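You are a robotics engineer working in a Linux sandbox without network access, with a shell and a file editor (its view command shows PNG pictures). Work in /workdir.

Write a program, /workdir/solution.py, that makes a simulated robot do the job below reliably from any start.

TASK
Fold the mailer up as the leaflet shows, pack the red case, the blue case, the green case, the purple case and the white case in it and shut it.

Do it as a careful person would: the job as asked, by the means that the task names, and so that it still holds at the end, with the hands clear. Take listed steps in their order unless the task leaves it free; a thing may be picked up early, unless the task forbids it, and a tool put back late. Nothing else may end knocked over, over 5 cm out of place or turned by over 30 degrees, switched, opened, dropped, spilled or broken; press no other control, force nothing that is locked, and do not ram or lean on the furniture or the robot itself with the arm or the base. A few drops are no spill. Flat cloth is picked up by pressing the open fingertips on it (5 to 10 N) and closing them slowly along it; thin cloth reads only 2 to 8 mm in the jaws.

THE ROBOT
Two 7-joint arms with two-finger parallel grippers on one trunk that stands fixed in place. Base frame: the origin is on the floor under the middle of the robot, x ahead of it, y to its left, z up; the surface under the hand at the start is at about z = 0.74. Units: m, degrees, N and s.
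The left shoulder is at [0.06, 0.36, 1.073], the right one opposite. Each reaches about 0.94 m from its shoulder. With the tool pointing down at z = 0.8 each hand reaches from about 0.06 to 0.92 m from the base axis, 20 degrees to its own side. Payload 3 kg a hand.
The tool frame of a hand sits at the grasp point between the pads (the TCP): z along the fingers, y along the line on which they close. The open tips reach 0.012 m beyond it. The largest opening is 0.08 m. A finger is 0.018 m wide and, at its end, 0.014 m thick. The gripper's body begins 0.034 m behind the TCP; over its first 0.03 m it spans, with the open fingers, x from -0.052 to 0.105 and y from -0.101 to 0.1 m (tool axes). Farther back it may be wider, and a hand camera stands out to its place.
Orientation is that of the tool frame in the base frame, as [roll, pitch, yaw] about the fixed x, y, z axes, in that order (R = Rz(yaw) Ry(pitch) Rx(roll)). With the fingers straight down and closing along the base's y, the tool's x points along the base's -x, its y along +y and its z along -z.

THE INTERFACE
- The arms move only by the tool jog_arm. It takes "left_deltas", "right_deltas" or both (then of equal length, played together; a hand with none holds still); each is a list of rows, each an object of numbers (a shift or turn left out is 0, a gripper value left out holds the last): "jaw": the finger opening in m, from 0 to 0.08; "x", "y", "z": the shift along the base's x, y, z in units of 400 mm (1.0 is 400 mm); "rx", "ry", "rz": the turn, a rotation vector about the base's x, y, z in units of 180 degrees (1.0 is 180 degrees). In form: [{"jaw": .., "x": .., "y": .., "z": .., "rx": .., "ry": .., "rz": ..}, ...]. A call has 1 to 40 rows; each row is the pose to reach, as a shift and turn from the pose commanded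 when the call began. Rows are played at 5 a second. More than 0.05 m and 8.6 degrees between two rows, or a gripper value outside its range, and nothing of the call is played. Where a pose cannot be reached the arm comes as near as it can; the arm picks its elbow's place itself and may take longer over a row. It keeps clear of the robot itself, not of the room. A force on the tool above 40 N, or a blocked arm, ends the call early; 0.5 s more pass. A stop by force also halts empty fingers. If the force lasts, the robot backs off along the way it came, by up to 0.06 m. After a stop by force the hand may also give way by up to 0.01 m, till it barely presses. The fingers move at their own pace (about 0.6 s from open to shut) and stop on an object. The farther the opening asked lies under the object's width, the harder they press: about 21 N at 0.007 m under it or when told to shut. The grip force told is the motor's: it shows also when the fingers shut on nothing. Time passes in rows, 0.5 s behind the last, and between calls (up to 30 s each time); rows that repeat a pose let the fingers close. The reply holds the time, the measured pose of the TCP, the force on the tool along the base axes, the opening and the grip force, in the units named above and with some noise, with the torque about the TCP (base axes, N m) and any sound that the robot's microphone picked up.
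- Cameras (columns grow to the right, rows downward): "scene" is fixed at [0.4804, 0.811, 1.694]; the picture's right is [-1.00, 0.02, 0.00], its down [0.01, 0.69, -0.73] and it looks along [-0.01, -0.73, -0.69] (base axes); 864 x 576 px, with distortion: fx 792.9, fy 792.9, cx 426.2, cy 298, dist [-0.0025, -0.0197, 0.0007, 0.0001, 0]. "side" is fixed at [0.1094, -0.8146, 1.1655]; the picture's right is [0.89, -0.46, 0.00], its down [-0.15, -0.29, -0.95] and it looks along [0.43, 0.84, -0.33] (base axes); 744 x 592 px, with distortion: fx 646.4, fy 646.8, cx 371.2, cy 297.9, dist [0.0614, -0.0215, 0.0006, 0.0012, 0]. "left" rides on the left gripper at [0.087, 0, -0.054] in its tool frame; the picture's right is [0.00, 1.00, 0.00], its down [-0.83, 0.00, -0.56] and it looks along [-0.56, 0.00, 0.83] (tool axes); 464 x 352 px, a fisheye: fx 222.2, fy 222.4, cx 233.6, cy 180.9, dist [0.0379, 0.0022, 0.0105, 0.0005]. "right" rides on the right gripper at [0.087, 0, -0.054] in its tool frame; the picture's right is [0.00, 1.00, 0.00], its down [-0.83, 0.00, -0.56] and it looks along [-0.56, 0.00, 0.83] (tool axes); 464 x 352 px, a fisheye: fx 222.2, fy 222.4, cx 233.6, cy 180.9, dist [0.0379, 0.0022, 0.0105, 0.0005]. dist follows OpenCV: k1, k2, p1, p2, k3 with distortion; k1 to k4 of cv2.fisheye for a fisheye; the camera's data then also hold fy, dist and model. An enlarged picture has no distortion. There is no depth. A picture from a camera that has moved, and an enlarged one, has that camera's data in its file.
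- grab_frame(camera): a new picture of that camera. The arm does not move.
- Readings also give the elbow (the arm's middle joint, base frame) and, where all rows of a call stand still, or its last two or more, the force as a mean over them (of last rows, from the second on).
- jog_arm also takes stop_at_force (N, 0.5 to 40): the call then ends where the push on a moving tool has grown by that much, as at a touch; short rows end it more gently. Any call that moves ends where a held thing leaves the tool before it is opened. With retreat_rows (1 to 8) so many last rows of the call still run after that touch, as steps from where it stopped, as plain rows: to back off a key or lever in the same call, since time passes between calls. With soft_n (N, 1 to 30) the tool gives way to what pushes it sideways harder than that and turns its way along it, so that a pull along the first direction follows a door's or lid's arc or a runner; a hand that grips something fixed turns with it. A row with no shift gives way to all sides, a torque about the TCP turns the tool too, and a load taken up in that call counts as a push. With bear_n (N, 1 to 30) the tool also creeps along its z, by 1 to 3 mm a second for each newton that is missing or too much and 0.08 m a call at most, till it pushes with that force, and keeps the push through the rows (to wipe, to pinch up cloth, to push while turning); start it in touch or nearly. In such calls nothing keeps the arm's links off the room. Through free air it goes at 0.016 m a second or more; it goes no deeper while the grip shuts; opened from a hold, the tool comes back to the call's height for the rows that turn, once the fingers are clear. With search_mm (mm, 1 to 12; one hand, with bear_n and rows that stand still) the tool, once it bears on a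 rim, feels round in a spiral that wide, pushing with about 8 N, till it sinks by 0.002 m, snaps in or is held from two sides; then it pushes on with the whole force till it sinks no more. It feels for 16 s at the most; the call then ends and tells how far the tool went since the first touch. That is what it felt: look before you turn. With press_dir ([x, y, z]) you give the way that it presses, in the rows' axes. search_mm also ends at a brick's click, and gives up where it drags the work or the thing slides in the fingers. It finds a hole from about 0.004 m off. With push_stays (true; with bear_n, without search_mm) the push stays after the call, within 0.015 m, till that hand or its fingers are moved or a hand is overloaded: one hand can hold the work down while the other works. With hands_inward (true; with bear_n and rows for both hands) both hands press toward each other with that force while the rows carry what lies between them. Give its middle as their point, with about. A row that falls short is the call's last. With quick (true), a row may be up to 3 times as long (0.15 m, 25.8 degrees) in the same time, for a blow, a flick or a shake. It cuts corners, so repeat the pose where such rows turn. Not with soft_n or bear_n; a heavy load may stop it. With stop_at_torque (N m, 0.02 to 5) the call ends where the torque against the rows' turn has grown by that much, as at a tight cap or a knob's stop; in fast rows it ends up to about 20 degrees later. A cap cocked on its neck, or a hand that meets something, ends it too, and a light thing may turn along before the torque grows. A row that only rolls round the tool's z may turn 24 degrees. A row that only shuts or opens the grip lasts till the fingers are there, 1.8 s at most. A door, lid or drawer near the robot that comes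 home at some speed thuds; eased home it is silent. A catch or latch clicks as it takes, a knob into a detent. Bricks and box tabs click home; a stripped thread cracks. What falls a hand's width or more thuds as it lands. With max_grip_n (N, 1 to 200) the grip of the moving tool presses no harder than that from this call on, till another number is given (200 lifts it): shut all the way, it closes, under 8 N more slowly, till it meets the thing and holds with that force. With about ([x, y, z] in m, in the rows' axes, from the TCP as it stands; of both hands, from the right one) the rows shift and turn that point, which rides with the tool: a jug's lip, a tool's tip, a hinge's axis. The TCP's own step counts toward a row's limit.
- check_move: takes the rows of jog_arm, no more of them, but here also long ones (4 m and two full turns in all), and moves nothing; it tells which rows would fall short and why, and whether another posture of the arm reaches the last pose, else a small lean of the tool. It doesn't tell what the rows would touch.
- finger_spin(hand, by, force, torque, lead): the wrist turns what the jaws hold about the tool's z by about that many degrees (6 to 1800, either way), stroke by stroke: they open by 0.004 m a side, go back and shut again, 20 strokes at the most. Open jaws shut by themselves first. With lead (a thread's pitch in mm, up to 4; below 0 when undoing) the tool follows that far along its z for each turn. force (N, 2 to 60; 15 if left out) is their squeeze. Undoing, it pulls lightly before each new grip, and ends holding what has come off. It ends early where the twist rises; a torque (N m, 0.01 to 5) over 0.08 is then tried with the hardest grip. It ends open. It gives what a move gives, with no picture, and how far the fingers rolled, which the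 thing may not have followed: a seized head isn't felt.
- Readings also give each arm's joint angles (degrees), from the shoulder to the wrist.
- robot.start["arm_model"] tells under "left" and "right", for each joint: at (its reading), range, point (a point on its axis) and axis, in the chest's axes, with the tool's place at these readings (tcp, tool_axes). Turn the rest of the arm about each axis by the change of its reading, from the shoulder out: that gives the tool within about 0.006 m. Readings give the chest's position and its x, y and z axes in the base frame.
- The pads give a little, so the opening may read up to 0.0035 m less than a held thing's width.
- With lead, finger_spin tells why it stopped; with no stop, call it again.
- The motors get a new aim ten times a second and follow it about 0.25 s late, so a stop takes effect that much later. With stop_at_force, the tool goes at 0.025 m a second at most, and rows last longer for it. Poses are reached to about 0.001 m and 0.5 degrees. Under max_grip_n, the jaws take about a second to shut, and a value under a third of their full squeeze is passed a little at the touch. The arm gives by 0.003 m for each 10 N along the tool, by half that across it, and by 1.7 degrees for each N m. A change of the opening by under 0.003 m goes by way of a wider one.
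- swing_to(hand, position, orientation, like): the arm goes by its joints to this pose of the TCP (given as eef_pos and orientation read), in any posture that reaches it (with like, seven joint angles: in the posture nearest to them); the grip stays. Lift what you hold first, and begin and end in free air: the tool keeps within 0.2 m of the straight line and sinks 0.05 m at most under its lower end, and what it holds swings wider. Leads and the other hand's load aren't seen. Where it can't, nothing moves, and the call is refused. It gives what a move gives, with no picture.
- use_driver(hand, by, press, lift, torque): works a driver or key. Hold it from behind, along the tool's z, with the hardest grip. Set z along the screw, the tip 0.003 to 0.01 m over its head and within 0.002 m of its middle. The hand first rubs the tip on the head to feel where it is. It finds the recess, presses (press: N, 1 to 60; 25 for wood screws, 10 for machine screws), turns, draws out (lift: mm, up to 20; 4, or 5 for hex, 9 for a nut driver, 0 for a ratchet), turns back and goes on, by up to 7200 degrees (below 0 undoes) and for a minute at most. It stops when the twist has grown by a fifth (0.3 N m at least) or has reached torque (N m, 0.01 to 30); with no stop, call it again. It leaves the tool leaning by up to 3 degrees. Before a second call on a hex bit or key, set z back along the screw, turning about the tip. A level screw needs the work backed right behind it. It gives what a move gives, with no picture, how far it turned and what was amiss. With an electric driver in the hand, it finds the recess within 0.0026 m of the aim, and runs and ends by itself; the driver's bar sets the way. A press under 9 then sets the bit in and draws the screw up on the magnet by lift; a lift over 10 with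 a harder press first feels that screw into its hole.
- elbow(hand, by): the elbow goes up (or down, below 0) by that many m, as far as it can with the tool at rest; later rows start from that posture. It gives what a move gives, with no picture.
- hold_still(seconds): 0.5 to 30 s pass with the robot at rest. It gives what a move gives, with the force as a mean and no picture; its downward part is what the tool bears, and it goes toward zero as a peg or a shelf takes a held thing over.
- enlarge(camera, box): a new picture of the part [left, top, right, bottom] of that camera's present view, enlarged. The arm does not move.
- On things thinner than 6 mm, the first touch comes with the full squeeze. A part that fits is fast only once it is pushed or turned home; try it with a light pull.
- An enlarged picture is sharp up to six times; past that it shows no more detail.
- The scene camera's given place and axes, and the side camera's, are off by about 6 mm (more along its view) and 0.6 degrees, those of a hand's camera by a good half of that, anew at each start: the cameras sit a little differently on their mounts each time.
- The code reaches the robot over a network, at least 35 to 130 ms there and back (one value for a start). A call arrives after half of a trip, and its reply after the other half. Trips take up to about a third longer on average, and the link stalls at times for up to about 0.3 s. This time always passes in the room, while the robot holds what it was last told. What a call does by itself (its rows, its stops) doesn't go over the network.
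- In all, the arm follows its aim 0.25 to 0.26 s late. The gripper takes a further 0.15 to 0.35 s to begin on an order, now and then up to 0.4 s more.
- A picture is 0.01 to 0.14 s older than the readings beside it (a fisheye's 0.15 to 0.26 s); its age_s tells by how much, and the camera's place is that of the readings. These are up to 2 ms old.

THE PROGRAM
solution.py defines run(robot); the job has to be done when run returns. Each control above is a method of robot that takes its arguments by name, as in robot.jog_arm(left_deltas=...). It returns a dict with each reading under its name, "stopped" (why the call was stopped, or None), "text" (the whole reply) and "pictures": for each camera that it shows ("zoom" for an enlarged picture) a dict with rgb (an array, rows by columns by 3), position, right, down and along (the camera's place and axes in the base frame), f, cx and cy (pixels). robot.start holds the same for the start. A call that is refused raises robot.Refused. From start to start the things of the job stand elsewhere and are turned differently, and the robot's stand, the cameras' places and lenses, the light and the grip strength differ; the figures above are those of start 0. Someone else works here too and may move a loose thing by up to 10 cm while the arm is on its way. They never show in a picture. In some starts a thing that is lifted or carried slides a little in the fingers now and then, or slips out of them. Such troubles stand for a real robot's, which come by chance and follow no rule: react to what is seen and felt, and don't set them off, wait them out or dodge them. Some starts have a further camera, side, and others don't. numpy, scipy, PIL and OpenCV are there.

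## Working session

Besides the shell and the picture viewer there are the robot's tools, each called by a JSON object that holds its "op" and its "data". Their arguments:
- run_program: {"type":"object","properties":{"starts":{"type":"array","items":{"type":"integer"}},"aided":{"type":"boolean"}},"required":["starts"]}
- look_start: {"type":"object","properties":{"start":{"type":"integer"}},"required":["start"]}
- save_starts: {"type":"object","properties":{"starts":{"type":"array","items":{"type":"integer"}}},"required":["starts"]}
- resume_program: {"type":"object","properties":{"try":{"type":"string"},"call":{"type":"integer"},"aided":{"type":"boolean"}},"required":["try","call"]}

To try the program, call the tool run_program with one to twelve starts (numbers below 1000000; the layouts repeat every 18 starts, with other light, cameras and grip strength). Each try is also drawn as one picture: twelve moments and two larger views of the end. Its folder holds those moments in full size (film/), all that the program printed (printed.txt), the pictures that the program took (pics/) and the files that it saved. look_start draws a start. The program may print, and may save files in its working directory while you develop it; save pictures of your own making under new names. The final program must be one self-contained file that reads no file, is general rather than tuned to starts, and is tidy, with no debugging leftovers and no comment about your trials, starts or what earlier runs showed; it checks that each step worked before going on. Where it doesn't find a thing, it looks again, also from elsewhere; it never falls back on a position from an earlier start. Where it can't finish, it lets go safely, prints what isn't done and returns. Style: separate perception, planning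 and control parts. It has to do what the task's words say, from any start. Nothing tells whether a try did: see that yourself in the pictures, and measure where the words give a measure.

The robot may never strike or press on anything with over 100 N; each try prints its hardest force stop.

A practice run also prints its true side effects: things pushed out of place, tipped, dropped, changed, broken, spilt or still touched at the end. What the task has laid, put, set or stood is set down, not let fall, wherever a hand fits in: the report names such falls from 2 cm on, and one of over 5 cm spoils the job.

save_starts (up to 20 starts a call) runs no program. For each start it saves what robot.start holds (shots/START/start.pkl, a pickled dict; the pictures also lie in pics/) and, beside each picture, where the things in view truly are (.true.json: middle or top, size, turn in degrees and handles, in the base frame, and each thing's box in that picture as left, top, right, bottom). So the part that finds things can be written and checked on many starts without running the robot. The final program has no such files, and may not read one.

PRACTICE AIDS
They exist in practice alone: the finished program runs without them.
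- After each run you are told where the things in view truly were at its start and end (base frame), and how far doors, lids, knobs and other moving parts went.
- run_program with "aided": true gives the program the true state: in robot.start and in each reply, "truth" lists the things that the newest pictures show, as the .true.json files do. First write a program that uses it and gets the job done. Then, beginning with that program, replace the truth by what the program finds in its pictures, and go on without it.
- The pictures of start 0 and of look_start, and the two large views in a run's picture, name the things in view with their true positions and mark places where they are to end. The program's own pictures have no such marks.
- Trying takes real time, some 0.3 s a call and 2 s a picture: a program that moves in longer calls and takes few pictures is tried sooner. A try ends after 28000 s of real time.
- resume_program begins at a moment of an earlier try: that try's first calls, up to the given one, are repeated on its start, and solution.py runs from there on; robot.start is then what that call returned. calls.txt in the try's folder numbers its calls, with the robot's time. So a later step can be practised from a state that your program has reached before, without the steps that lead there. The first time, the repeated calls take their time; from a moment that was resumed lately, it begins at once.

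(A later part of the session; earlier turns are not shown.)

```bash
cd /workdir && cut -c1-300 runs/060*/log.txt
```

```text
(435, -100) 0 lead r    ok    ?   ok   ok   ok   ok   ok   ok [23. 23. -9.]
(435, -100) 0 lead l   120  120  125  105   ok   ok   ok   ok [14. 12.  2.]
(435, -100) 10 lead r    ok    ?   ok   ok   ok   ok   ok   ok [19. 25.  5.]
(435, -100) 10 lead l   115  105  120  110   ok   ok   ok   ok [19.  6. 21.]
(435, -100) -6 lead r    ok    ?   ok  100  110   ok   ok   ok [ 24.  23. -14.]
(435, -100) -6 lead l   130  125  130  105  110  100   ok   ok [14. 14. -8.]
(435, 70) 0 lead r   115  110  120   ok   ok   ok   ok   ok [12. 19.  1.]
(435, 70) 0 lead l    ok   ok   ok   ok   ok   ok   ok   ok [23. 21. -6.]
(435, 70) 10 lead r   110  100  115  100   ok   ok   ok   ok [16. 13. 21.]
(435, 70) 10 lead l    ok   ok   ok   ok   ok   ok   ok   ok [21. 22.  9.]
(435, 70) -6 lead r   125  120  125  100  120  100   ok   ok [12. 20. -7.]
(435, 70) -6 lead l    ok   ok   ok  100  115  100   ok   ok [ 24.  21. -13.]
(585, -80) 0 lead r    ok   ok   ok   ok   ok   ok   ok   ok [ 20.  16. -10.]
(585, -80) 0 lead l   120  120  125  115   ok   ok   ok   ok [ 9. 13. -6.]
(585, -80) 10 lead r    ok   ok   ok   ok   ok   ok   ok   ok [14. 20. -1.]
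(585, -80) 10 lead l   105  100  115   ok   ok   ok   ok   ok [ 4. 16.  9.]
(585, -80) -6 lead r   105  105  105  100  110  100   ok  100 [ 22.  15. -16.]
(585, -80) -6 lead l   135  130  135  115  115  105   ok  105 [ 11.  12. -13.]
left hand would fall short: row 26, 27 (row 26: the arm would meet the other arm; short by 0.005 m and 0.0 degrees; no clear posture reaches the last pose from here; it does with the tool turned by [-11.0, -11.0, 0.0] degrees about the base axes)
```

```bash
cd /workdir && ls && wc -l src/* && cat mk && cat src/a_geom.py
```

```text
dev
lg
mk
pics
runs
shots
show
solution.py
src
start0
v
x
  150 src/a_geom.py
  404 src/b_see.py
  342 src/c_plan.py
  412 src/d_ctrl.py
  312 src/e_job.py
 1620 total
#!/usr/bin/env python3
"""mk final | mk dev [last] | mk dev last run first [extra.py]"""
import sys,glob,pickle,zlib,base64
src=''.join(open(f).read() for f in sorted(glob.glob('/workdir/src/[a-e]_*.py')))
a=sys.argv[1:]; extra=''.join(open(x).read() for x in a if x.endswith('.py')); a=[x for x in a if not x.endswith('.py')]
if a[0]=='dev':
    last=int(a[1]) if len(a)>1 else 8; first=0; st=None
    if len(a)>2:
        d=glob.glob('/workdir/runs/'+a[2]+'*')[0]; first=int(a[3]); S=pickle.load(open(d+'/states.pkl','rb'))[first]
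        st=base64.b64encode(zlib.compress(pickle.dumps(S))).decode(); print('resume',d,'call',S['n'])
    src+=open('/workdir/dev/debug.py').read()+f'FIRST,LAST,STATE={first},{last},{st!r}\n'+extra
compile(src,'solution.py','exec'); open('/workdir/solution.py','w').write(src)
"""Folds a card mailer, packs five cases in it and shuts it.

Units are mm, degrees and N. The table frame is the robot's base frame lifted to the table top. The mailer frame has its
origin under the middle of the mailer's floor, x along its length and y toward its lid.
"""
import itertools
import re
from contextlib import suppress
from dataclasses import dataclass, field, replace
from functools import partial

import cv2
import numpy as np
from scipy import ndimage
from scipy.spatial.transform import Rotation

# ======================================================================================================================
# Geometry
# ======================================================================================================================

TABLE_Z = 740.0
UP = np.array([0.0, 0.0, 1.0])
AXES = {'x': (1, 0, 0), 'y': (0, 1, 0), 'z': (0, 0, 1)}


def vec(*values):
    return np.array(values, float)


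def rot(axis, angle):
    """Rotation matrix about a named or given unit axis."""
    x, y, z = AXES[axis] if isinstance(axis, str) else axis
    cross = np.array([[0, -z, y], [z, 0, -x], [-y, x, 0]], float)
    angle = np.radians(angle)
    return np.eye(3) + np.sin(angle) * cross + (1 - np.cos(angle)) * cross @ cross


def heading(angle):
    """Unit vector in a plane."""
    return vec(np.cos(np.radians(angle)), np.sin(np.radians(angle)))


def bearing(v):
    return np.degrees(np.arctan2(v[1], v[0]))


def wrap(angle, period=360.0):
    return (angle + period / 2) % period - period / 2


def rectangle(x0, x1, y0, y1):
    return np.array([(x0, y0), (x1, y0), (x1, y1), (x0, y1)], float)


def mirrored(half):
    """A polygon that is symmetric in x, from one of its halves."""
    return np.array(half + [(-x, y) for x, y in half[::-1]], float)


def placed(points, pose):
    """Points of a plane moved to the pose (x, y, yaw)."""
    return np.asarray(points, float) @ rot('z', pose[2])[:2, :2].T + pose[:2]


def at_height(points, z):
    points = np.asarray(points, float)
    return np.concatenate([points, np.full(points.shape[:-1] + (1,), float(z))], -1)


# ======================================================================================================================
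# What is known of the things
# ======================================================================================================================

CARD = 2.8              # thickness of the card
CASE_WIDTH, CASE_HEIGHT = 37.0, 26.0
CASES = ('red', 'blue', 'green', 'purple', 'white')


@dataclass
class Panel:
    """A stiff piece of the blank, drawn flat. It folds up about its hinge; `out` points from the hinge into the panel."""
    parent: str
    hinge: tuple
    out: tuple
    outline: np.ndarray

    def rim(self, spacing=5.0):
        """Points along the outline, and the outline's direction at each."""
        points, directions = [], []
        for a, b in zip(self.outline, np.roll(self.outline, -1, 0)):
            length = np.linalg.norm(b - a)
            count = max(1, round(length / spacing))
            points += [a + (b - a) * (k + 0.5) / count for k in range(count)]
            directions += [(b - a) / length] * count
        return np.array(points), np.array(directions)


def blank_panels():
    panels = {
        'floor': Panel('', (0, 0), (0, 1), rectangle(-96.5, 96.5, -56.5, 56.5)),
        'front wall': Panel('floor', (0, -56.5), (0, -1), rectangle(-98.5, 98.5, -93.3, -56.5)),
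        'wall top': Panel('front wall', (0, -93.3), (0, -1), rectangle(-94.5, 94.5, -100.5, -93.3)),
        'inner wall': Panel('wall top', (0, -100.5), (0, -1),
                            mirrored([(94.5, -100.5), (92, -135.5), (70, -135.5), (70, -138.5), (36, -138.5), (36, -135.5)])),
        'back wall': Panel('floor', (0, 56.5), (0, 1), rectangle(-96.5, 96.5, 56.5, 94)),
        'lid': Panel('back wall', (0, 94), (0, 1), rectangle(-93.5, 93.5, 94, 197.3)),
        'flap': Panel('lid', (0, 197.3), (0, 1), mirrored([(88, 197.3), (76.5, 225.3)])),
    }
    front_ear = [(100, -53.5), (132.4, -53.5), (132.4, -81), (122.5, -100.7), (100, -100.7)]
    back_ear = [(100, 53.5), (132, 53.5), (132, 78), (122.5, 97.4), (100, 97.4)]
    wing = [(93.5, 100), (102.5, 104), (109, 111), (116, 121), (122, 132), (122, 179), (93.5, 190)]
    for s in (1, -1):
        flip = vec(s, 1)
        side = f'side{s:+}'
        panels[side] = Panel('floor', (96.5 * s, 0), (s, 0), rectangle(96.5, 134, -53.5, 53.5) * flip)
        panels[f'front ear{s:+}'] = Panel(side, (0, -53.5), (0, -1), front_ear * flip)
        panels[f'back ear{s:+}'] = Panel(side, (0, 53.5), (0, 1), back_ear * flip)
        panels[f'wing{s:+}'] = Panel('lid', (91.8 * s, 0), (s, 0), wing * flip)
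    return panels


PANELS = blank_panels()


@dataclass
class Mailer:
    """Where the mailer lies (x, y, yaw) and how far its panels are folded."""
    pose: np.ndarray
    folds: dict = field(default_factory=dict)

    def moved(self, pose=None, folds=None):
        return Mailer(self.pose if pose is None else np.array(pose, float), {**self.folds, **(folds or {})})

    def frames(self):
        """For each panel, the turn and shift that take its flat drawing into the table frame."""
        frames = {'': (rot('z', self.pose[2]), vec(self.pose[0], self.pose[1], 0))}
        for name, panel in PANELS.items():
            turn, shift = frames[panel.parent]
            if self.folds.get(name):
                fold = rot((panel.out[1], -panel.out[0], 0), self.folds[name])
                pivot = vec(*panel.hinge, CARD / 2)
                turn, shift = turn @ fold, shift + turn @ (pivot - fold @ pivot)
            frames[name] = turn, shift
        return frames

    def faces(self):
        """For each panel, the corners of its lower and upper face in the table frame."""
        frames = self.frames()
        return {name: [at_height(panel.outline, z) @ frames[name][0].T + frames[name][1] for z in (0, CARD)]
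                for name, panel in PANELS.items()}
```

```bash
cd /workdir && cat src/c_plan.py
```

```text
# ======================================================================================================================
# Planning
# ======================================================================================================================

TIP = 12.2                      # from the TCP to the fingertips
FINGER_WIDTH, FINGER_DEPTH = 18.4, 14.7
SHOULDER = {'left': vec(60, 360), 'right': vec(60, -360)}
AZIMUTH = {'left': 115.0, 'right': 245.0}       # middle of the directions in which a hand can point its camera side
AZIMUTH_RANGE = 130.0
REACH = 792.0                   # from the shoulder, fingers down
TRAVEL_HEIGHT = 170.0
GRIP_HEIGHT = 22.0              # of the TCP over a case's bottom
CARRY_HEIGHT = GRIP_HEIGHT + 46
SLOTS = [(46, 27), (46, -17), (-46, 27), (-46, -17), (0, 5)]


@dataclass
class Pose:
    """Place and axes of a tool, and the opening to go with them (None keeps it)."""
    at: np.ndarray
    axes: np.ndarray
    jaw: float = None

    def shifted(self, x=0.0, y=0.0, z=0.0):
        return replace(self, at=self.at + (x, y, z))

    def at_height(self, z):
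        return replace(self, at=vec(*self.at[:2], z))

    def opened(self, jaw):
        return replace(self, jaw=jaw)


class Frame:
    """A frame on the table. A mirrored one lets either hand play the part that is written for the mailer's +x side."""

    def __init__(self, pose=(0, 0, 0), side=1):
        self.origin = vec(pose[0], pose[1], 0)
        self.turn, self.flip = rot('z', pose[2]) @ np.diag([side, 1, 1]), np.diag([1, side, 1])

    def to_table(self, pose):
        return Pose(self.origin + self.turn @ pose.at, self.turn @ pose.axes @ self.flip, pose.jaw)

    def from_table(self, pose):
        return Pose(self.turn.T @ (pose.at - self.origin), self.turn.T @ pose.axes @ self.flip, pose.jaw)


def tool(azimuth, lean=0.0, roll=0.0):
    """Fingers down with the camera toward `azimuth`; the hand leans toward its camera and rolls about that direction."""
    return rot('z', azimuth) @ np.diag([1.0, -1, -1]) @ rot('y', -lean) @ rot('x', roll)


def fingertip(point, axes, offset, jaw):
    """The pose that puts a spot at the end of the fingers (`offset` along the tool's x and y) on a point."""
    return Pose(vec(*point) - axes @ (*offset, TIP), axes, jaw)


def blade(point, azimuth, jaw=0.0, lean=0.0):
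    """Pushing with the narrow face of the fingers that looks away from the camera."""
    return fingertip(point, tool(azimuth, lean), (-FINGER_WIDTH / 2, 0), jaw)


def far_pad(point, roll, jaw):
    """Working with the pad of the finger on the lid's side; the hand stands beside the mailer."""
    return fingertip(point, tool(0, 0, roll), (0, -jaw / 2), jaw)


def near_pad(point, roll, jaw):
    return fingertip(point, tool(0, 0, roll), (0, jaw / 2), jaw)


def interpolate(hand, start, end, shares):
    """Poses between two others; the hand turns the way round that its wrist allows."""
    azimuths = [AZIMUTH[hand] + wrap(bearing(pose.axes[:, 0]) - AZIMUTH[hand]) for pose in (start, end)]
    first, last = (rot('z', -azimuth) @ pose.axes for azimuth, pose in zip(azimuths, (start, end)))
    tilt = Rotation.from_matrix(first.T @ last).as_rotvec()
    return [Pose(start.at + (end.at - start.at) * share,
                 rot('z', np.interp(share, (0, 1), azimuths)) @ first @ Rotation.from_rotvec(tilt * share).as_matrix(), end.jaw)
            for share in shares]


def angle_between(first, second):
    return np.degrees(Rotation.from_matrix(first.axes.T @ second.axes).magnitude())


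def rows_along(starts, paths, step, turn):
    """Cuts the hands' paths into equally many rows of at most `step` mm and `turn` degrees."""
    rows, last = {hand: [] for hand in paths}, dict(starts)
    for k in range(max(map(len, paths.values()))):
        goals = {hand: path[min(k, len(path) - 1)] for hand, path in paths.items()}
        count = 1
        for hand, goal in goals.items():
            quarters = interpolate(hand, last[hand], goal, np.linspace(0, 1, 5))
            angle = 4 * max(map(angle_between, quarters, quarters[1:]))
            count = max(count, int(np.ceil(max(np.linalg.norm(goal.at - last[hand].at) / step, angle / turn) - 1e-6)))
        for hand, goal in goals.items():
            rows[hand] += interpolate(hand, last[hand], goal, np.arange(1, count + 1) / count)
        last = goals
    return rows


def steps(start, end, step):
    """Evenly spaced values after `start` up to `end`."""
    return np.linspace(start, end, int(np.ceil(abs(end - start) / step)) + 1)[1:]


# ---- Paths of the fingers on the card, in the mailer frame ----

def folding_tip(angle, length):
    """Distance from the hinge and height of a fingertip that holds a panel at an angle, 9 mm inside its free edge."""
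    if angle <= 90:
        out, height = (0, CARD / 2) + length * heading(angle) + CARD / 2 * heading(angle - 90)
        return vec(out, max(height - 9, 1))
    return (0, CARD / 2) + (length - 9) * heading(angle) + CARD / 2 * heading(angle - 90)


def ear_push(angle, side_angle, end):
    """The shut fingers against the front (end -1) or back (end 1) ear of a standing side."""
    along, normal = heading(-90 - angle), heading(-angle)
    half = vec(FINGER_WIDTH / 2, FINGER_DEPTH)
    slide = half * np.clip(3 * normal, -1, 1)
    stand_off = CARD / 2 + (half * np.sign(normal) - slide) @ normal
    x, y = (96.5 + 33 * heading(side_angle)[0], -53.5) + 30 * along + slide + stand_off * normal
    return fingertip((x, -end * y, 24), tool(0, 5), (0, 0), 0)


def front_point(wall, top, inner, distance):
    """(y, z) on the outer face of the inner wall, `distance` from its hinge, with the front's three folds at these angles."""
    point, direction = vec(-56.5, CARD / 2), 180
    for fold, length in (wall, 36.8), (top, 7.2), (inner, distance):
        direction -= fold
        point = point + length * heading(direction)
    return point + CARD / 2 * heading(direction + 90)


def front_push(wall, top, inner, force=0.0):
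    """The back of the far finger against the front, near its free edge, pressing along the front wall with that force."""
    upright = wall + top + inner > 90
    point = front_point(wall, top, inner, 26) + (2, 0) if upright else front_point(wall, top, inner, 37) + (1, -11)
    return fingertip((LEAD_X, *point + force * heading(-wall) / (1.3, 2.5)), tool(0, 0, np.interp(wall, (0, 60), (15, 10))), (0, -27), 28)


LEAD_X = 62.0                   # where along the mailer the leading hand works on the front wall and the lid
FLAP_HINGE, FLAP_LENGTH, FLAP_STAND = 197.3, 28.2, 40.0


def flap_pinch(point, squeeze=None, sink=0.0, give=0.0):
    """The near finger stands on the lid while the far pad is at a point (out from the flap's hinge, up)."""
    out, up = point
    raised = 13 if up > CARD else 0
    span = vec(out + FLAP_STAND + raised, up - CARD)
    jaw = np.linalg.norm(span) - raised
    pose = far_pad((40, FLAP_HINGE + out, up - sink), bearing(span), jaw)
    return Pose(pose.at, rot('x', give) @ pose.axes, None if squeeze is None else jaw - squeeze)


def flap_tip(angle):
    """Where the far pad's end has to be to hold the flap at an angle."""
    edge = point = (0, CARD / 2) + FLAP_LENGTH * heading(angle) + CARD / 2 * heading(angle - 90)
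    for _ in range(4):
        roll = bearing(point + (FLAP_STAND + 13, -CARD))
        point = edge - 9 * heading(max(angle, roll + 90))
        point[1] = max(point[1], 0.5)
    return point


def lid_point(wall, lid, short=0.0):
    """(y, z) on the lid's outer face, `short` of its nose, with the back wall and the lid folded by these angles."""
    return (56.5, CARD / 2) + 37.5 * heading(wall) + (103.3 - short) * heading(wall + lid) + CARD / 2 * heading(wall + lid - 90)


def nose_push(wall, lid, roll=0.0):
    """The far pad behind the lid's nose."""
    y, z = lid_point(wall, lid) - 2.5 * np.clip((80 - wall) / 50, 0, 1) * heading(wall + lid)
    return far_pad((LEAD_X, y, z - 11), roll, 80)


def lid_press(wall, gape, short, roll=0.0, jaw=80.0, sink=0.0):
    """The far pad's end on the lid, which stands `gape` degrees open."""
    y, z = lid_point(wall, 180 - gape - wall, short)
    return far_pad((LEAD_X, y, z - sink), roll, jaw)


def nose_press(gape, lift=0.0):
    """The helping hand's shut fingers on the lid's nose."""
    y, z = lid_point(90, 90 - gape)
    return Pose(vec(-78, y, z + TIP + lift), tool(180, 6), 0)


def tucking_grip(gape, flap, distance, short, squeeze, sink):
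    """The far pad's end on the lid and the near pad on the flap, which is folded by `flap`, `distance` from its hinge."""
    lid = 180 - gape
    on_lid = lid_point(90, 90 - gape, short) - (0, sink)
    on_flap = lid_point(90, 90 - gape) - CARD / 2 * heading(lid - 90) + min(distance, FLAP_LENGTH) * heading(lid + flap)
    span, past = on_lid - on_flap - CARD / 2 * heading(lid + flap - 90), max(0, distance - FLAP_LENGTH)
    jaw = np.sqrt(span @ span - past ** 2)
    return far_pad((LEAD_X, *on_lid), bearing(span) + bearing((jaw, past)), jaw).opened(None if squeeze is None else jaw - squeeze)


# ---- Room on the table ----

SIDES_ROOM, EARS_ROOM = rectangle(-165, 165, -32, 32), rectangle(-142, 142, -102, 102)
STATION_ROOM = mirrored([(118, -140), (118, 95), (160, 112), (160, 198), (90, 262)])
PIVOT = vec(0, 43)              # middle of the flat blank
FINGER_PRINT = np.array([(x, s * y) for x in (-11, 0, 11) for y in (26, 37, 48) for s in (1, -1)])
HAND_PRINT = np.array([(x, y) for x in (-36, 0, 36) for y in (-101, -50, 50, 101)] + [(x, y) for x in (-52, 70, 105) for y in (-50, 0, 50)])


def clearance(grid, mask):
    """Distance of each cell from the marked ones."""
    return ndimage.distance_transform_edt(~mask) * grid.cell if mask.any() else np.full(grid.shape, 1000.0)


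def stretch(hand, points):
    return np.linalg.norm(points - SHOULDER[hand], axis=-1)


def hand_at(pose, side):
    """The hand that is on this side of a mailer."""
    return 'left' if side * heading(pose[2])[1] > 0 else 'right'


def other_hand(hand):
    return 'left' if hand == 'right' else 'right'


def lead_side(pose):
    """The side of the mailer whose hand reaches the flap more easily."""
    return min((1, -1), key=lambda side: stretch(hand_at(pose, side), placed((40 * side, 210), pose)))


def choose_station(table, mailer):
    """A pose at the near edge, with the mailer's front hanging over it and room for the hands on both sides."""
    room = clearance(table.grid, ~table.free & (table.depth(table.grid.points) > 15))
    outline = np.concatenate([np.linspace(a, b, 6) for a, b in zip(STATION_ROOM[1:-2], STATION_ROOM[2:-1])])

    def cost(pose):
        cramped = np.clip(95 - table.grid.value(room, placed(outline, pose)), 0, None).mean()
        needs = [(side, (65 * side, 155)) for side in (1, -1)] + [(lead_side(pose), (40 * lead_side(pose), 200))]
        farthest = max(stretch(hand_at(pose, side), placed(point, pose)) for side, point in needs)
        return cramped + max(0, farthest - REACH + 15) + 0.03 * np.linalg.norm(pose[:2] - mailer.pose[:2])

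    inward = table.edge[2]
    return min((vec(*placed((85, along), table.edge), inward - 90) for along in np.arange(-250, 251, 5)), key=cost)


@dataclass
class Slide:
    """How a hand that pinches a side wall moves the mailer."""
    hand: str
    grip: Pose              # in the mailer frame
    poses: list             # of the mailer

    def swept(self, mailer):
        return [faces[0] for pose in self.poses for faces in mailer.moved(pose).faces().values()]


def plan_slide(start, goal):
    """The mailer turns about its middle while that goes straight; the hand is the one whose wrist allows the turn."""
    options = []
    ends = np.array([placed(PIVOT, start), placed(PIVOT, goal)])
    for turn in wrap(goal[2] - start[2]) + vec(0, 360, -360):
        for hand, side, azimuth in itertools.product(SHOULDER, (1, -1), (90, -90)):
            first = wrap(start[2] + azimuth - AZIMUTH[hand])
            twist = max(abs(first), abs(first + turn))
            farthest = max(stretch(hand, placed((96.5 * side, 0), pose)) for pose in (start, goal))
            cost = abs(turn) + 0.2 * farthest + 0.3 * abs(wrap(goal[2] + azimuth - 180)) + 20 * max(0, twist - AZIMUTH_RANGE)
            options.append((cost, turn, hand, side, azimuth))
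    _, turn, hand, side, azimuth = min(options)
    poses = []
    for share in steps(0, 1, 1 / max(abs(turn) / 5, np.linalg.norm(ends[1] - ends[0]) / 12, 1)):
        yaw = start[2] + turn * share
        poses.append(vec(*placed(-PIVOT, (*(ends[0] + (ends[1] - ends[0]) * share), yaw)), yaw))
    return Slide(hand, Pose(vec(98 * side, 0, 28), tool(azimuth)), poses)


class Obstacles:
    """What a hand that grips a case has to keep clear of."""

    def __init__(self, table, mailer, cases):
        self.grid = grid = table.grid
        faces = [face for pair in mailer.faces().values() for face in pair]
        self.low = clearance(grid, grid.mask([face for face in faces if face[:, 2].max() > 9] + [case.outline() for case in cases]))
        self.tall = clearance(grid, grid.mask([face for face in faces if face[:, 2].max() > 50]))
        self.unknown = ndimage.gaussian_filter((~table.free & (table.depth(grid.points) > 15)).astype(float), 3)

    def crowding(self, place, azimuth):
        fingers, hand = (placed(points, (*place, azimuth)) for points in (FINGER_PRINT, HAND_PRINT))
        value = self.grid.value
        return (60 * np.clip(5 - value(self.low, fingers), 0, None).mean() + 150 * value(self.unknown, fingers).mean()
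                + 60 * np.clip(10 - value(self.tall, hand), 0, None).mean() + 60 * value(self.unknown, hand).mean())


@dataclass
class Grasp:
    hand: str
    azimuth: float
    lean: float

    def pose(self, place, height, jaw=None):
        return Pose(vec(*place[:2], height), tool(self.azimuth, self.lean), jaw)


def choose_grasp(case, obstacles, hands=tuple(SHOULDER)):
    """The least crowded way to grip a case, and its cost. Beyond its reach a hand leans back toward its shoulder."""
    options = []
    place = case.pose[:2]
    for hand, azimuth in itertools.product(hands, case.pose[2] + vec(0, 90, 180, 270)):
        distance = stretch(hand, place)
        gain = 3 * max(heading(azimuth) @ (SHOULDER[hand] - place) / distance, 0.01)
        lean = max(0, distance - REACH) / gain
        twist = abs(wrap(azimuth - AZIMUTH[hand]))
        cost = (obstacles.crowding(place, azimuth) + 0.1 * distance + 0.08 * abs(wrap(azimuth - 180))
                + 3 * lean + 50 * max(0, lean - 15) + 20 * max(0, twist - AZIMUTH_RANGE))
        options.append((cost, Grasp(hand, azimuth, min(lean, 15))))
    return min(options, key=lambda option: option[0])[::-1]


def choose_parking(table, case, hand, obstacles, reserved):
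    """A place near a case that the work will not need, and the grasp in which to set it down; None if there is none."""
    grid = table.grid
    good = (clearance(grid, ~table.free) > 28) & (reserved > 34) & (obstacles.low > 45) & (stretch(hand, grid.points) < REACH - 25)
    spots = grid.points[::3, ::3][good[::3, ::3]]
    spots = spots[np.argsort(np.linalg.norm(spots - case.pose[:2], axis=1))[:300]]

    def cost(option):
        spot, azimuth = option
        return (obstacles.crowding(spot, azimuth) + 0.1 * np.linalg.norm(spot - case.pose[:2])
                + 0.4 * (max(0, 70 - grid.value(obstacles.low, spot[None])[0]) + max(0, 50 - grid.value(reserved, spot[None])[0])))

    azimuths = table.edge[2] + vec(180, 90 if hand == 'left' else 270)
    return min(itertools.product(spots, azimuths), key=cost, default=None)


def way_round_lid(mailer, place):
    """Points on the way from a place to the open mailer that keep a low hand clear of the raised lid."""
    x, y = Frame(mailer.pose).from_table(Pose(vec(*place[:2], 0), np.eye(3))).at[:2]
    lane = np.copysign(165, x)
    points = [(lane, y)] * int(abs(x) < 165 and y > 60) + [(lane, 20)] * int(y > 30)
    return [placed(point, mailer.pose) for point in points]
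```

```bash
cd /workdir && cat src/d_ctrl.py
```

```text
# ======================================================================================================================
# Control
# ======================================================================================================================

class Hitch(Exception):
    """A move did not go as planned."""


class Arms:
    """The robot's arms and hand cameras, in the table frame."""

    def __init__(self, robot):
        self.robot, self.readings = robot, robot.start
        self.aims = {hand: self.measured(hand) for hand in SHOULDER}
        self.mounts = {hand: np.zeros(6) for hand in SHOULDER}
        self.greys = {}
        self.clicks = 0

    def measured(self, hand):
        axes = Rotation.from_euler('xyz', self.readings[f'{hand}_orientation'], degrees=True).as_matrix()
        return Pose(np.array(self.readings[f'{hand}_eef_pos']) * 1000 - TABLE_Z * UP, axes)

    def force(self, hand):
        return np.array(self.readings.get(f'{hand}_mean force', self.readings[f'{hand}_wrist_force']))

    def opening(self, hand):
        return self.readings[f'{hand}_opening'] * 1000

    def wait(self, seconds):
        self.readings = self.robot.hold_still(seconds=seconds)

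    def view(self, hand):
        picture = self.robot.grab_frame(camera=hand)['pictures'][hand]
        view = View(hand, picture, self.opening(hand), self.mounts[hand], self.greys.get(hand))
        self.greys[hand] = view.grey
        return view

    def _row(self, hand, pose):
        aim = self.aims[hand]
        turn = Rotation.from_matrix(pose.axes @ aim.axes.T).as_rotvec() / np.pi
        row = dict(zip(('x', 'y', 'z', 'rx', 'ry', 'rz'), map(float, (*(pose.at - aim.at) / 400, *turn))))
        return row if pose.jaw is None else {**row, 'jaw': float(np.clip(pose.jaw, 0, 80)) / 1000}

    def _note_aim(self, hand, poses, reply, touched_in, options):
        """Keeps track of the commanded pose, from which the next rows count."""
        measured = self.measured(hand)
        if touched_in:
            before, after = [self.aims[hand], *poses][touched_in - 1:touched_in + 1]
            way = (after.at - before.at) / (np.linalg.norm(after.at - before.at) + 1e-9)
            self.aims[hand] = Pose(after.at + way * (way @ (measured.at - after.at)), after.axes)
        elif reply['stopped'] or 'out of reach' in reply['text']:
            self.aims[hand] = measured
        elif 'bear_n' in options:
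            self.aims[hand] = poses[-1].at_height(measured.at[2] - 0.3 * self.force(hand)[2]).opened(None)
        else:
            self.aims[hand] = poses[-1].opened(None)

    def settle(self, hand, gain):
        """In free air, moves the noted aim part of the way to the measured pose, or all the way if that is far off."""
        aim, measured = self.aims[hand], self.measured(hand)
        self.aims[hand], = interpolate(hand, aim, measured, [1 if np.linalg.norm(aim.at - measured.at) > 5 else gain])

    def move(self, paths, step=40.0, turn=8.0, carrying=False, exact=True, **options):
        """Takes the hands along their paths. Tells whether a touch that was asked for ended the move."""
        rows = rows_along(self.aims, paths, step, turn)
        while all(rows.values()):
            deltas = {f'{hand}_deltas': [self._row(hand, pose) for pose in poses[:40]] for hand, poses in rows.items()}
            try:
                self.readings = reply = self.robot.jog_arm(**deltas, **options)
            except self.robot.Refused as refusal:
                raise Hitch(f'a move was refused: {refusal}') from refusal
            text = reply['text']
            self.clicks += ''.join(re.findall(r'heard:.*', text)).count('click')
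            stop = re.search(r'stopped in row (\d+)', text)
            played = int(stop[1]) if stop else 40
            touched = 'as much as was asked' in text
            for hand, poses in rows.items():
                self._note_aim(hand, poses[:40], reply, touched and min(played, len(poses)), options)
            if touched:
                return True
            if reply['stopped'] and (carrying or 'held thing left' not in text):
                raise Hitch(reply['stopped'])
            shortfalls = re.findall(r'short by ([\d.]+) m and ([\d.]+)', text)
            if exact and any(float(m) > 0.005 or float(degrees) > 3 for m, degrees in shortfalls):
                raise Hitch('a pose was out of reach')
            rows = {hand: poses[played:] for hand, poses in rows.items()}
        return False

    def way_for(self, hand, poses):
        """Where the other hand has to go, if it is idle, to let this one pass through the poses."""
        other = other_hand(hand)
        idle, side = self.aims[other], np.sign(SHOULDER[other][1])
        points = np.concatenate([np.linspace(a.at, b.at, 6) for a, b in zip([self.aims[hand], *poses], poses)])
        gap = 245 + 60 * max(abs(pose.axes[1, 1]) for pose in (*poses, idle))
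        ahead = points[:, 0] - idle.at[0]
        needed = (side * points[:, 1] + np.sqrt(np.clip(gap ** 2 - 0.3 * ahead ** 2, 0, None))).max()
        if idle.at[2] < 75 or side * idle.at[1] > needed - 10:
            return {}
        return {other: Pose(vec(min(idle.at[0], 720), side * needed, 200), tool(90 * side))}

    def travel(self, goals):
        """Takes the hands up, across and down to poses in free air; one after the other where they might meet."""
        if len(goals) == 1:
            (hand, goal), = goals.items()
            goals = {**self.way_for(hand, [goal]), **goals}
        starts = {hand: self.aims[hand] for hand in goals}
        rises = {hand: max(0, TRAVEL_HEIGHT - start.at[2]) for hand, start in starts.items()}
        turns = [list(goals)]
        if len(goals) == 2:
            left, right = (np.linspace(starts[hand].at[:2], goals[hand].at[:2], 10) for hand in ('left', 'right'))
            gaps = np.linalg.norm(left - right, axis=1)
            if gaps[0] < 250:
                rises = dict.fromkeys(goals, max(rises.values()))
            if gaps.min() < min(240, gaps[0] - 20, gaps[-1] - 20):
                left_first = np.linalg.norm(left[-1] - right[0]) > np.linalg.norm(right[-1] - left[0])
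                turns = [[hand] for hand in sorted(goals, reverse=not left_first)]
        for hands in turns:
            self.move({hand: [starts[hand].shifted(z=rises[hand]), goals[hand].at_height(max(goals[hand].at[2], TRAVEL_HEIGHT)),
                              goals[hand], goals[hand]] for hand in hands}, exact=False)
        for hand, goal in goals.items():
            if np.linalg.norm(self.measured(hand).at - goal.at) > 12 or angle_between(self.measured(hand), goal) > 5:
                raise Hitch('a pose was out of reach')
            self.settle(hand, 0.25)


class Hand:
    """One hand, working in a frame."""

    def __init__(self, arms, name, frame=Frame()):
        self.arms, self.name, self.frame = arms, name, frame

    @property
    def aim(self):
        return self.frame.from_table(self.arms.aims[self.name])

    @property
    def measured(self):
        return self.frame.from_table(self.arms.measured(self.name))

    @property
    def force(self):
        return self.frame.turn.T @ self.arms.force(self.name)

    @property
    def opening(self):
        return self.arms.opening(self.name)

    def path(self, poses):
        return {self.name: [self.frame.to_table(pose) for pose in poses]}

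    def go(self, *poses, **options):
        return self.arms.move(self.path(poses), **options)

    def travel(self, pose):
        self.arms.travel({self.name: self.frame.to_table(pose)})

    def grip(self, jaw, **options):
        self.go(*[self.aim.opened(jaw)] * 3, **options)

    def lower(self, pose):
        """Comes down to a pose from above, feeling for anything in the way."""
        self.travel(pose.at_height(max(pose.at[2] + 20, 58)))
        if self.go(pose, step=5, stop_at_force=5):
            raise Hitch('something was in the way of the fingers')
        if np.linalg.norm(self.force) < 2:
            self.arms.settle(self.name, 0.4)

    def touch(self, pose):
        """Comes down on a surface that should stop the hand at this pose."""
        self.lower(pose.shifted(z=4.5))
        if not self.go(pose.shifted(z=-5), step=0.8, stop_at_force=2):
            raise Hitch('the fingers found nothing to stand on')

    def pin(self, pose, force):
        """Holds the work down till the hand is moved again."""
        self.touch(pose)
        self.go(*[self.aim] * 6, bear_n=force, push_stays=True, press_dir=[0, 0, -1])

    def pin_card(self, x, y, force, jaw=36):
        """The hand leans outward, away from the working one."""
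        self.pin(fingertip((x, y, CARD), tool(180, 10), (FINGER_WIDTH / 2, 0), jaw), force)


def pry_up(hand, hinge, y, length):
    """Presses on the free edge of a flat panel and lifts it by friction. Returns how far off its place the edge was."""
    hand.touch(blade((hinge + length + 5, y, 0), 0))
    pressing, advance = hand.aim.shifted(z=0.3), 8
    for _ in range(6):
        pressing = pressing.shifted(x=-advance)
        hand.go(*[pressing] * 3, step=1.2)
        if hand.force[0] > 11:
            break
        advance = min((13 - hand.force[0]) / 2.5, 4)
    else:
        raise Hitch('the finger did not meet the edge of the card')
    preload = hand.measured.at[0] - pressing.at[0]
    offset = hand.measured.at[0] - FINGER_WIDTH / 2 - hinge - length
    arc = [(length - preload * (1 - angle / 125)) * heading(angle) for angle in (*range(1, 10), *np.arange(10, 51, 2.5))]
    hand.go(*[pressing.shifted(x=out + preload - length, z=up) for out, up in arc])
    hand.go(blade((hinge + length + 5 + offset, y, arc[-1][1] - 4), 0), step=8)
    return offset


def fold_panel(hand, hinge, y, length, angle, top, dwell):
    """Folds a panel that now stands at `angle` inward to `top` and holds it there, since the card springs back."""
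    def holding(fold, gap):
        out, up = folding_tip(fold, length)
        return blade((hinge + out + gap, y, up), 0)

    if angle < 14:
        hinge += pry_up(hand, hinge, y, length)
        hand.go(holding(15, 4.5).shifted(z=5), holding(15, 4.5).shifted(z=0.5), step=5)
    else:
        hand.lower(holding(15, 8).shifted(z=2))
    hand.go(*[holding(fold, -1.5) for fold in (*range(20, 101, 5), 100, 100)])
    if hand.force[0] < 1.2:
        hand.go(holding(60, 10))
        raise Hitch('the finger slipped over the edge of the card')
    hand.go(*[holding(fold, -1.5) for fold in steps(100, top, 5)])
    hand.arms.wait(dwell)
    hand.go(*[holding(fold, 2) for fold in steps(top, 70, 10)], holding(70, 8).shifted(z=25))


def fold_ear(hand, side_angle, end):
    def pushing(angle):
        return ear_push(angle, side_angle, end)

    hand.lower(pushing(0).shifted(x=19))
    hand.go(*[pushing(angle) for angle in np.arange(0, 151, 7.5)])
    hand.arms.wait(4)
    hand.go(*[pushing(angle) for angle in steps(150, 70, 16)], pushing(70).shifted(z=40))


def slide_mailer(arms, mailer, slide):
    hand = Hand(arms, slide.hand, Frame(mailer.pose))
    hand.lower(slide.grip.opened(26))
    hand.grip(0, max_grip_n=15)
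    try:
        if hand.opening < 0.8:
            raise Hitch('the fingers missed the side wall')
        arms.move({slide.hand: [Frame(pose).to_table(slide.grip) for pose in slide.poses]}, carrying=True)
    finally:
        hand.grip(26)


def raise_front(hand, wall, top, inner):
    """Stands the overhanging front up from these folds and brings it over the ears, with a finger on either side of the wall."""
    start = front_push(wall, top, inner)
    hand.lower(start.shifted(y=-12))
    if wall < 10:
        if not hand.go(start.shifted(y=6), step=0.8, stop_at_force=2):
            raise Hitch('the finger did not meet the front edge')
        shift, wall = hand.measured.at[1] - start.at[1] - 0.5, 36
        hand.go(*[front_push(fold, top + min(fold, 7), inner + min(fold, 5), np.interp(fold, (0, 6, 36), (4, 7, 0))).shifted(y=shift)
                  for fold in (*np.arange(0, 6, 0.8), *range(6, wall + 1, 2))])
    hand.go(*[front_push(fold, top + 8, inner + 5) for fold in steps(wall, 88, 3)])
    hand.arms.wait(5)
    for a in steps(top+8,86,20): hand.go(*[front_push(90, fold, inner + 6) for fold in steps(a-(78-top)/len(steps(top+8,86,20)), a, 3)])


def press_inner_wall(hand):
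    """Slides down astride the front wall, which turns the inner wall down; eases off where that catches."""
    def astride(z, roll=0.0):
        return near_pad((LEAD_X, -55, z), roll, np.interp(z, (14, 28), (30, 32)))

    for _ in range(5):
        hand.go(*[astride(37, 17)] * 3, step=3, max_grip_n=19)
        for z in 32, 28, 24, 20, 14, 8, 5:
            hand.go(*[astride(z, np.interp(z, (28, 33), (0, 8)))] * 3, step=2)
            if hand.force[2] > 14:
                break
        else:
            return
    raise Hitch('the inner wall would not go down')


def squeeze_front(hand):
    """Brings the inner wall up against the front wall."""
    for jaw in (26, 22, 18, 14): hand.go(*[near_pad((LEAD_X, -55, 5), 0, jaw)]*3)
    hand.go(*[Pose(vec(LEAD_X, -51, 20), tool(0), jaw) for jaw in (15, None)], step=2)
    hand.grip(0, max_grip_n=15)
    if not 7 < hand.opening < 12:
        raise Hitch('the inner wall did not come up against the front wall')


def latch_front(hand):
    """Pushes the squeezed walls down till their tabs click into the floor."""
    wall, clicks = hand.aim, hand.arms.clicks
    for z in 14, 12, 10, 8, 6, 4:
        hand.go(*[wall.at_height(z)] * 2, step=1)
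        if hand.arms.clicks >= clicks + 2 or hand.force[2] > 26:
            break
    hand.go(wall.at_height(17), step=3)
    hand.grip(24)


def hold_front_wall(hand, tilt):
    """Takes the mailer by its front wall and tips it forward, which lifts the lid's end off the table."""
    wall = Pose(vec(-55, -53, 27), tool(180))
    hand.lower(wall.opened(30))
    hand.grip(0, max_grip_n=200)
    if not 6 < hand.opening < 13:
        hand.grip(30)
        raise Hitch('the fingers missed the front wall')
    tip_mailer(hand, tilt)


def tip_mailer(hand, tilt):
    foot = vec(-55, -58, 0)
    hand.go(Pose(foot + rot('x', tilt) @ (0, 5, 27), rot('x', tilt) @ tool(180)), turn=1.5)


def crease_flap(hand):
    """Pinches the flap up against a finger that stands on the lid."""
    preload, top = vec(-11.4, 0), 111
    hand.lower(flap_pinch((FLAP_LENGTH + 6, -8), 0, -10))
    hand.go(*[flap_pinch((FLAP_LENGTH, -8), 12, -10)] * 5, max_grip_n=15)
    hand.go(*[flap_pinch(preload + (FLAP_LENGTH - k, 9.5 * k - 8), None, 10 * k - 10) for k in steps(0, 1, 0.2)])
    hand.go(*[flap_pinch(preload + (FLAP_LENGTH - 1, 1.5), None, 8, 1.2)] * 2, step=2)
    path, jaw = [], 100
    for angle in range(21, top + 1, 3):
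        pose = flap_pinch(preload + flap_tip(angle), np.interp(angle, (20, 45, 80), (6, 4, 1.5)), 8, 1.2)
        if pose.jaw < jaw - 3.2 or angle == top:
            jaw = pose.jaw
        path.append(pose.opened(jaw))
    hand.go(*path)
    hand.arms.wait(2)
    clear = preload + (0.9 * FLAP_LENGTH, 0.6 * FLAP_LENGTH)
    hand.go(*[flap_pinch(preload + flap_tip(90), 0, 8, 1.2)] * 2, *[flap_pinch(clear, 0, 8, 1.2)] * 2)
    hand.go(flap_pinch(clear, None, -2), flap_pinch(clear, None, -60), step=15)


def raise_back_wall(lead, helper):
    """Lifts the lid by its nose till the back wall's fold is set; the helper holds the tipped mailer."""
    def lifting(wall):
        return nose_push(wall, min(13, wall), np.interp(wall, (3, 15), (-10, 0)))

    lead.lower(far_pad((LEAD_X, 212, 3), -10, 80))
    lead.go(far_pad((LEAD_X, 199, 3), -10, 80), *[lifting(wall) for wall in (4, 6, 8, 11, 14)], step=15)
    tip_mailer(helper, 0)
    lead.go(*[lifting(wall) for wall in (*steps(14, 66, 4), *steps(66, 20, 6))], far_pad((LEAD_X, 205, 130), 0, 80))


def lower_lid(lead, helper, wall):
    """Swings the lid over from where its back wall rests and leaves the lead holding it a little open."""
    helper.pin(fingertip((-85, -57.9, 39.6), tool(-90, 20), (-4.5, 0), 0), 20)
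    lead.lower(nose_push(wall - 5, 0).shifted(y=12))
    lead.go(nose_push(wall - 5, 0), nose_push(wall, 0), nose_push(wall + 3, 5),
            *[nose_push(angle, 13) for angle in steps(wall + 4, 82, 4)])
    lead.go(*[lid_press(83, 85, 42)] * 2, step=6)
    lead.go(*[lid_press(np.interp(gape, (70, 85), (90, 84)), gape, np.interp(gape, (62, 72, 85), (56, 45, 42)),
                        np.interp(gape, (62, 75), (-7, 0))) for gape in np.arange(82, 61, -2.5)])
    helper.go(helper.aim.shifted(z=18), helper.aim.shifted(y=-40, z=36), Pose(vec(-190, -20, 130), tool(180)), step=20)
    helper.go(Pose(vec(-190, 20, 190), tool(180, 6)), nose_press(70, 30), nose_press(70, 30))
    helper.arms.settle(helper.name, 0.5)
    helper.go(nose_press(70, 3), *[nose_press(gape) for gape in (67, 64, 61, 58)])
    gapes = steps(58, 24, 3)
    lead.arms.move({**helper.path([nose_press(gape) for gape in gapes]),
                    **lead.path([lid_press(90, gape, 52, np.interp(gape, (24, 40, 56), (-2, 0, -5)), sink=-2) for gape in gapes])})
    lead.go(*[lid_press(90, 24, 52, 0, sink=1)] * 2, step=4)
    helper.go(nose_press(24, 25), Pose(vec(-190, -20, 130), tool(180)))


def tuck_flap(hand):
    """Bends the flap under, leads it in behind the front wall and presses the lid home."""
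    hand.go(lid_press(90, 24, 52, 4), step=4)
    for flap, squeeze in (62, 0), (74, 1), (86, 2), (96, 2), (104, 3):
        hand.go(*[tucking_grip(24, flap, 34, 52, squeeze, 1)] * 3, max_grip_n=200)
    for gape, distance in (24, 29), (22, 25), (19, 22), (16, 19):
        hand.go(*[tucking_grip(gape, 104, distance, 52, None, 2)] * 2, turn=2)
    for gape, distance in (15, 18), (13, 17), (11, 15):
        hand.go(*[tucking_grip(gape, 104, distance, 57, 1, 3)] * 3, turn=2)
    hand.go(*[lid_press(90, 11, 57, 0, 64, 3)] * 3, turn=3)
    for gape in 7, 4, 1, -1:
        hand.go(*[lid_press(90, gape, 57, -6, 64, 3)] * 2, turn=3)
        if hand.force[2] > 13:
            break
    hand.go(far_pad((LEAD_X, 10, 60), -6, 64), step=5)


def set_down_case(hand, pose):
    """Lowers a held case, which should stand at this pose of the hand, till it bears on something, and lets go."""
    if not hand.go(pose.shifted(z=5), step=5, stop_at_force=3):
        hand.go(pose.shifted(z=-6), step=1, stop_at_force=2)
    hand.grip(44)
    hand.go(hand.aim.shifted(z=20), pose.at_height(85), pose.at_height(85), step=20)


def move_case(hand, start, way, goal):
    """Takes a case from one pose of the hand to another, low over the table. If that fails, it is put back."""
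    def holding():
        return abs(hand.opening - CASE_WIDTH + 1) < 3.5

    if hand.go(start.shifted(z=22), start, step=5, stop_at_force=5):
        raise Hitch('something was in the way of the fingers')
    hand.grip(0, max_grip_n=200)
    if not holding():
        hand.grip(52)
        raise Hitch('the fingers did not close on the case')
    try:
        hand.go(start.at_height(CARRY_HEIGHT), step=15, carrying=True)
        hand.go(*way, *[goal.at_height(CARRY_HEIGHT)] * 2, step=25, carrying=True)
    except Hitch:
        if holding():
            hand.go(hand.aim.at_height(CARRY_HEIGHT), start.at_height(CARRY_HEIGHT), step=25)
            set_down_case(hand, start)
        raise
    if not holding():
        raise Hitch('the case slipped out of the fingers')
    set_down_case(hand, goal)
```

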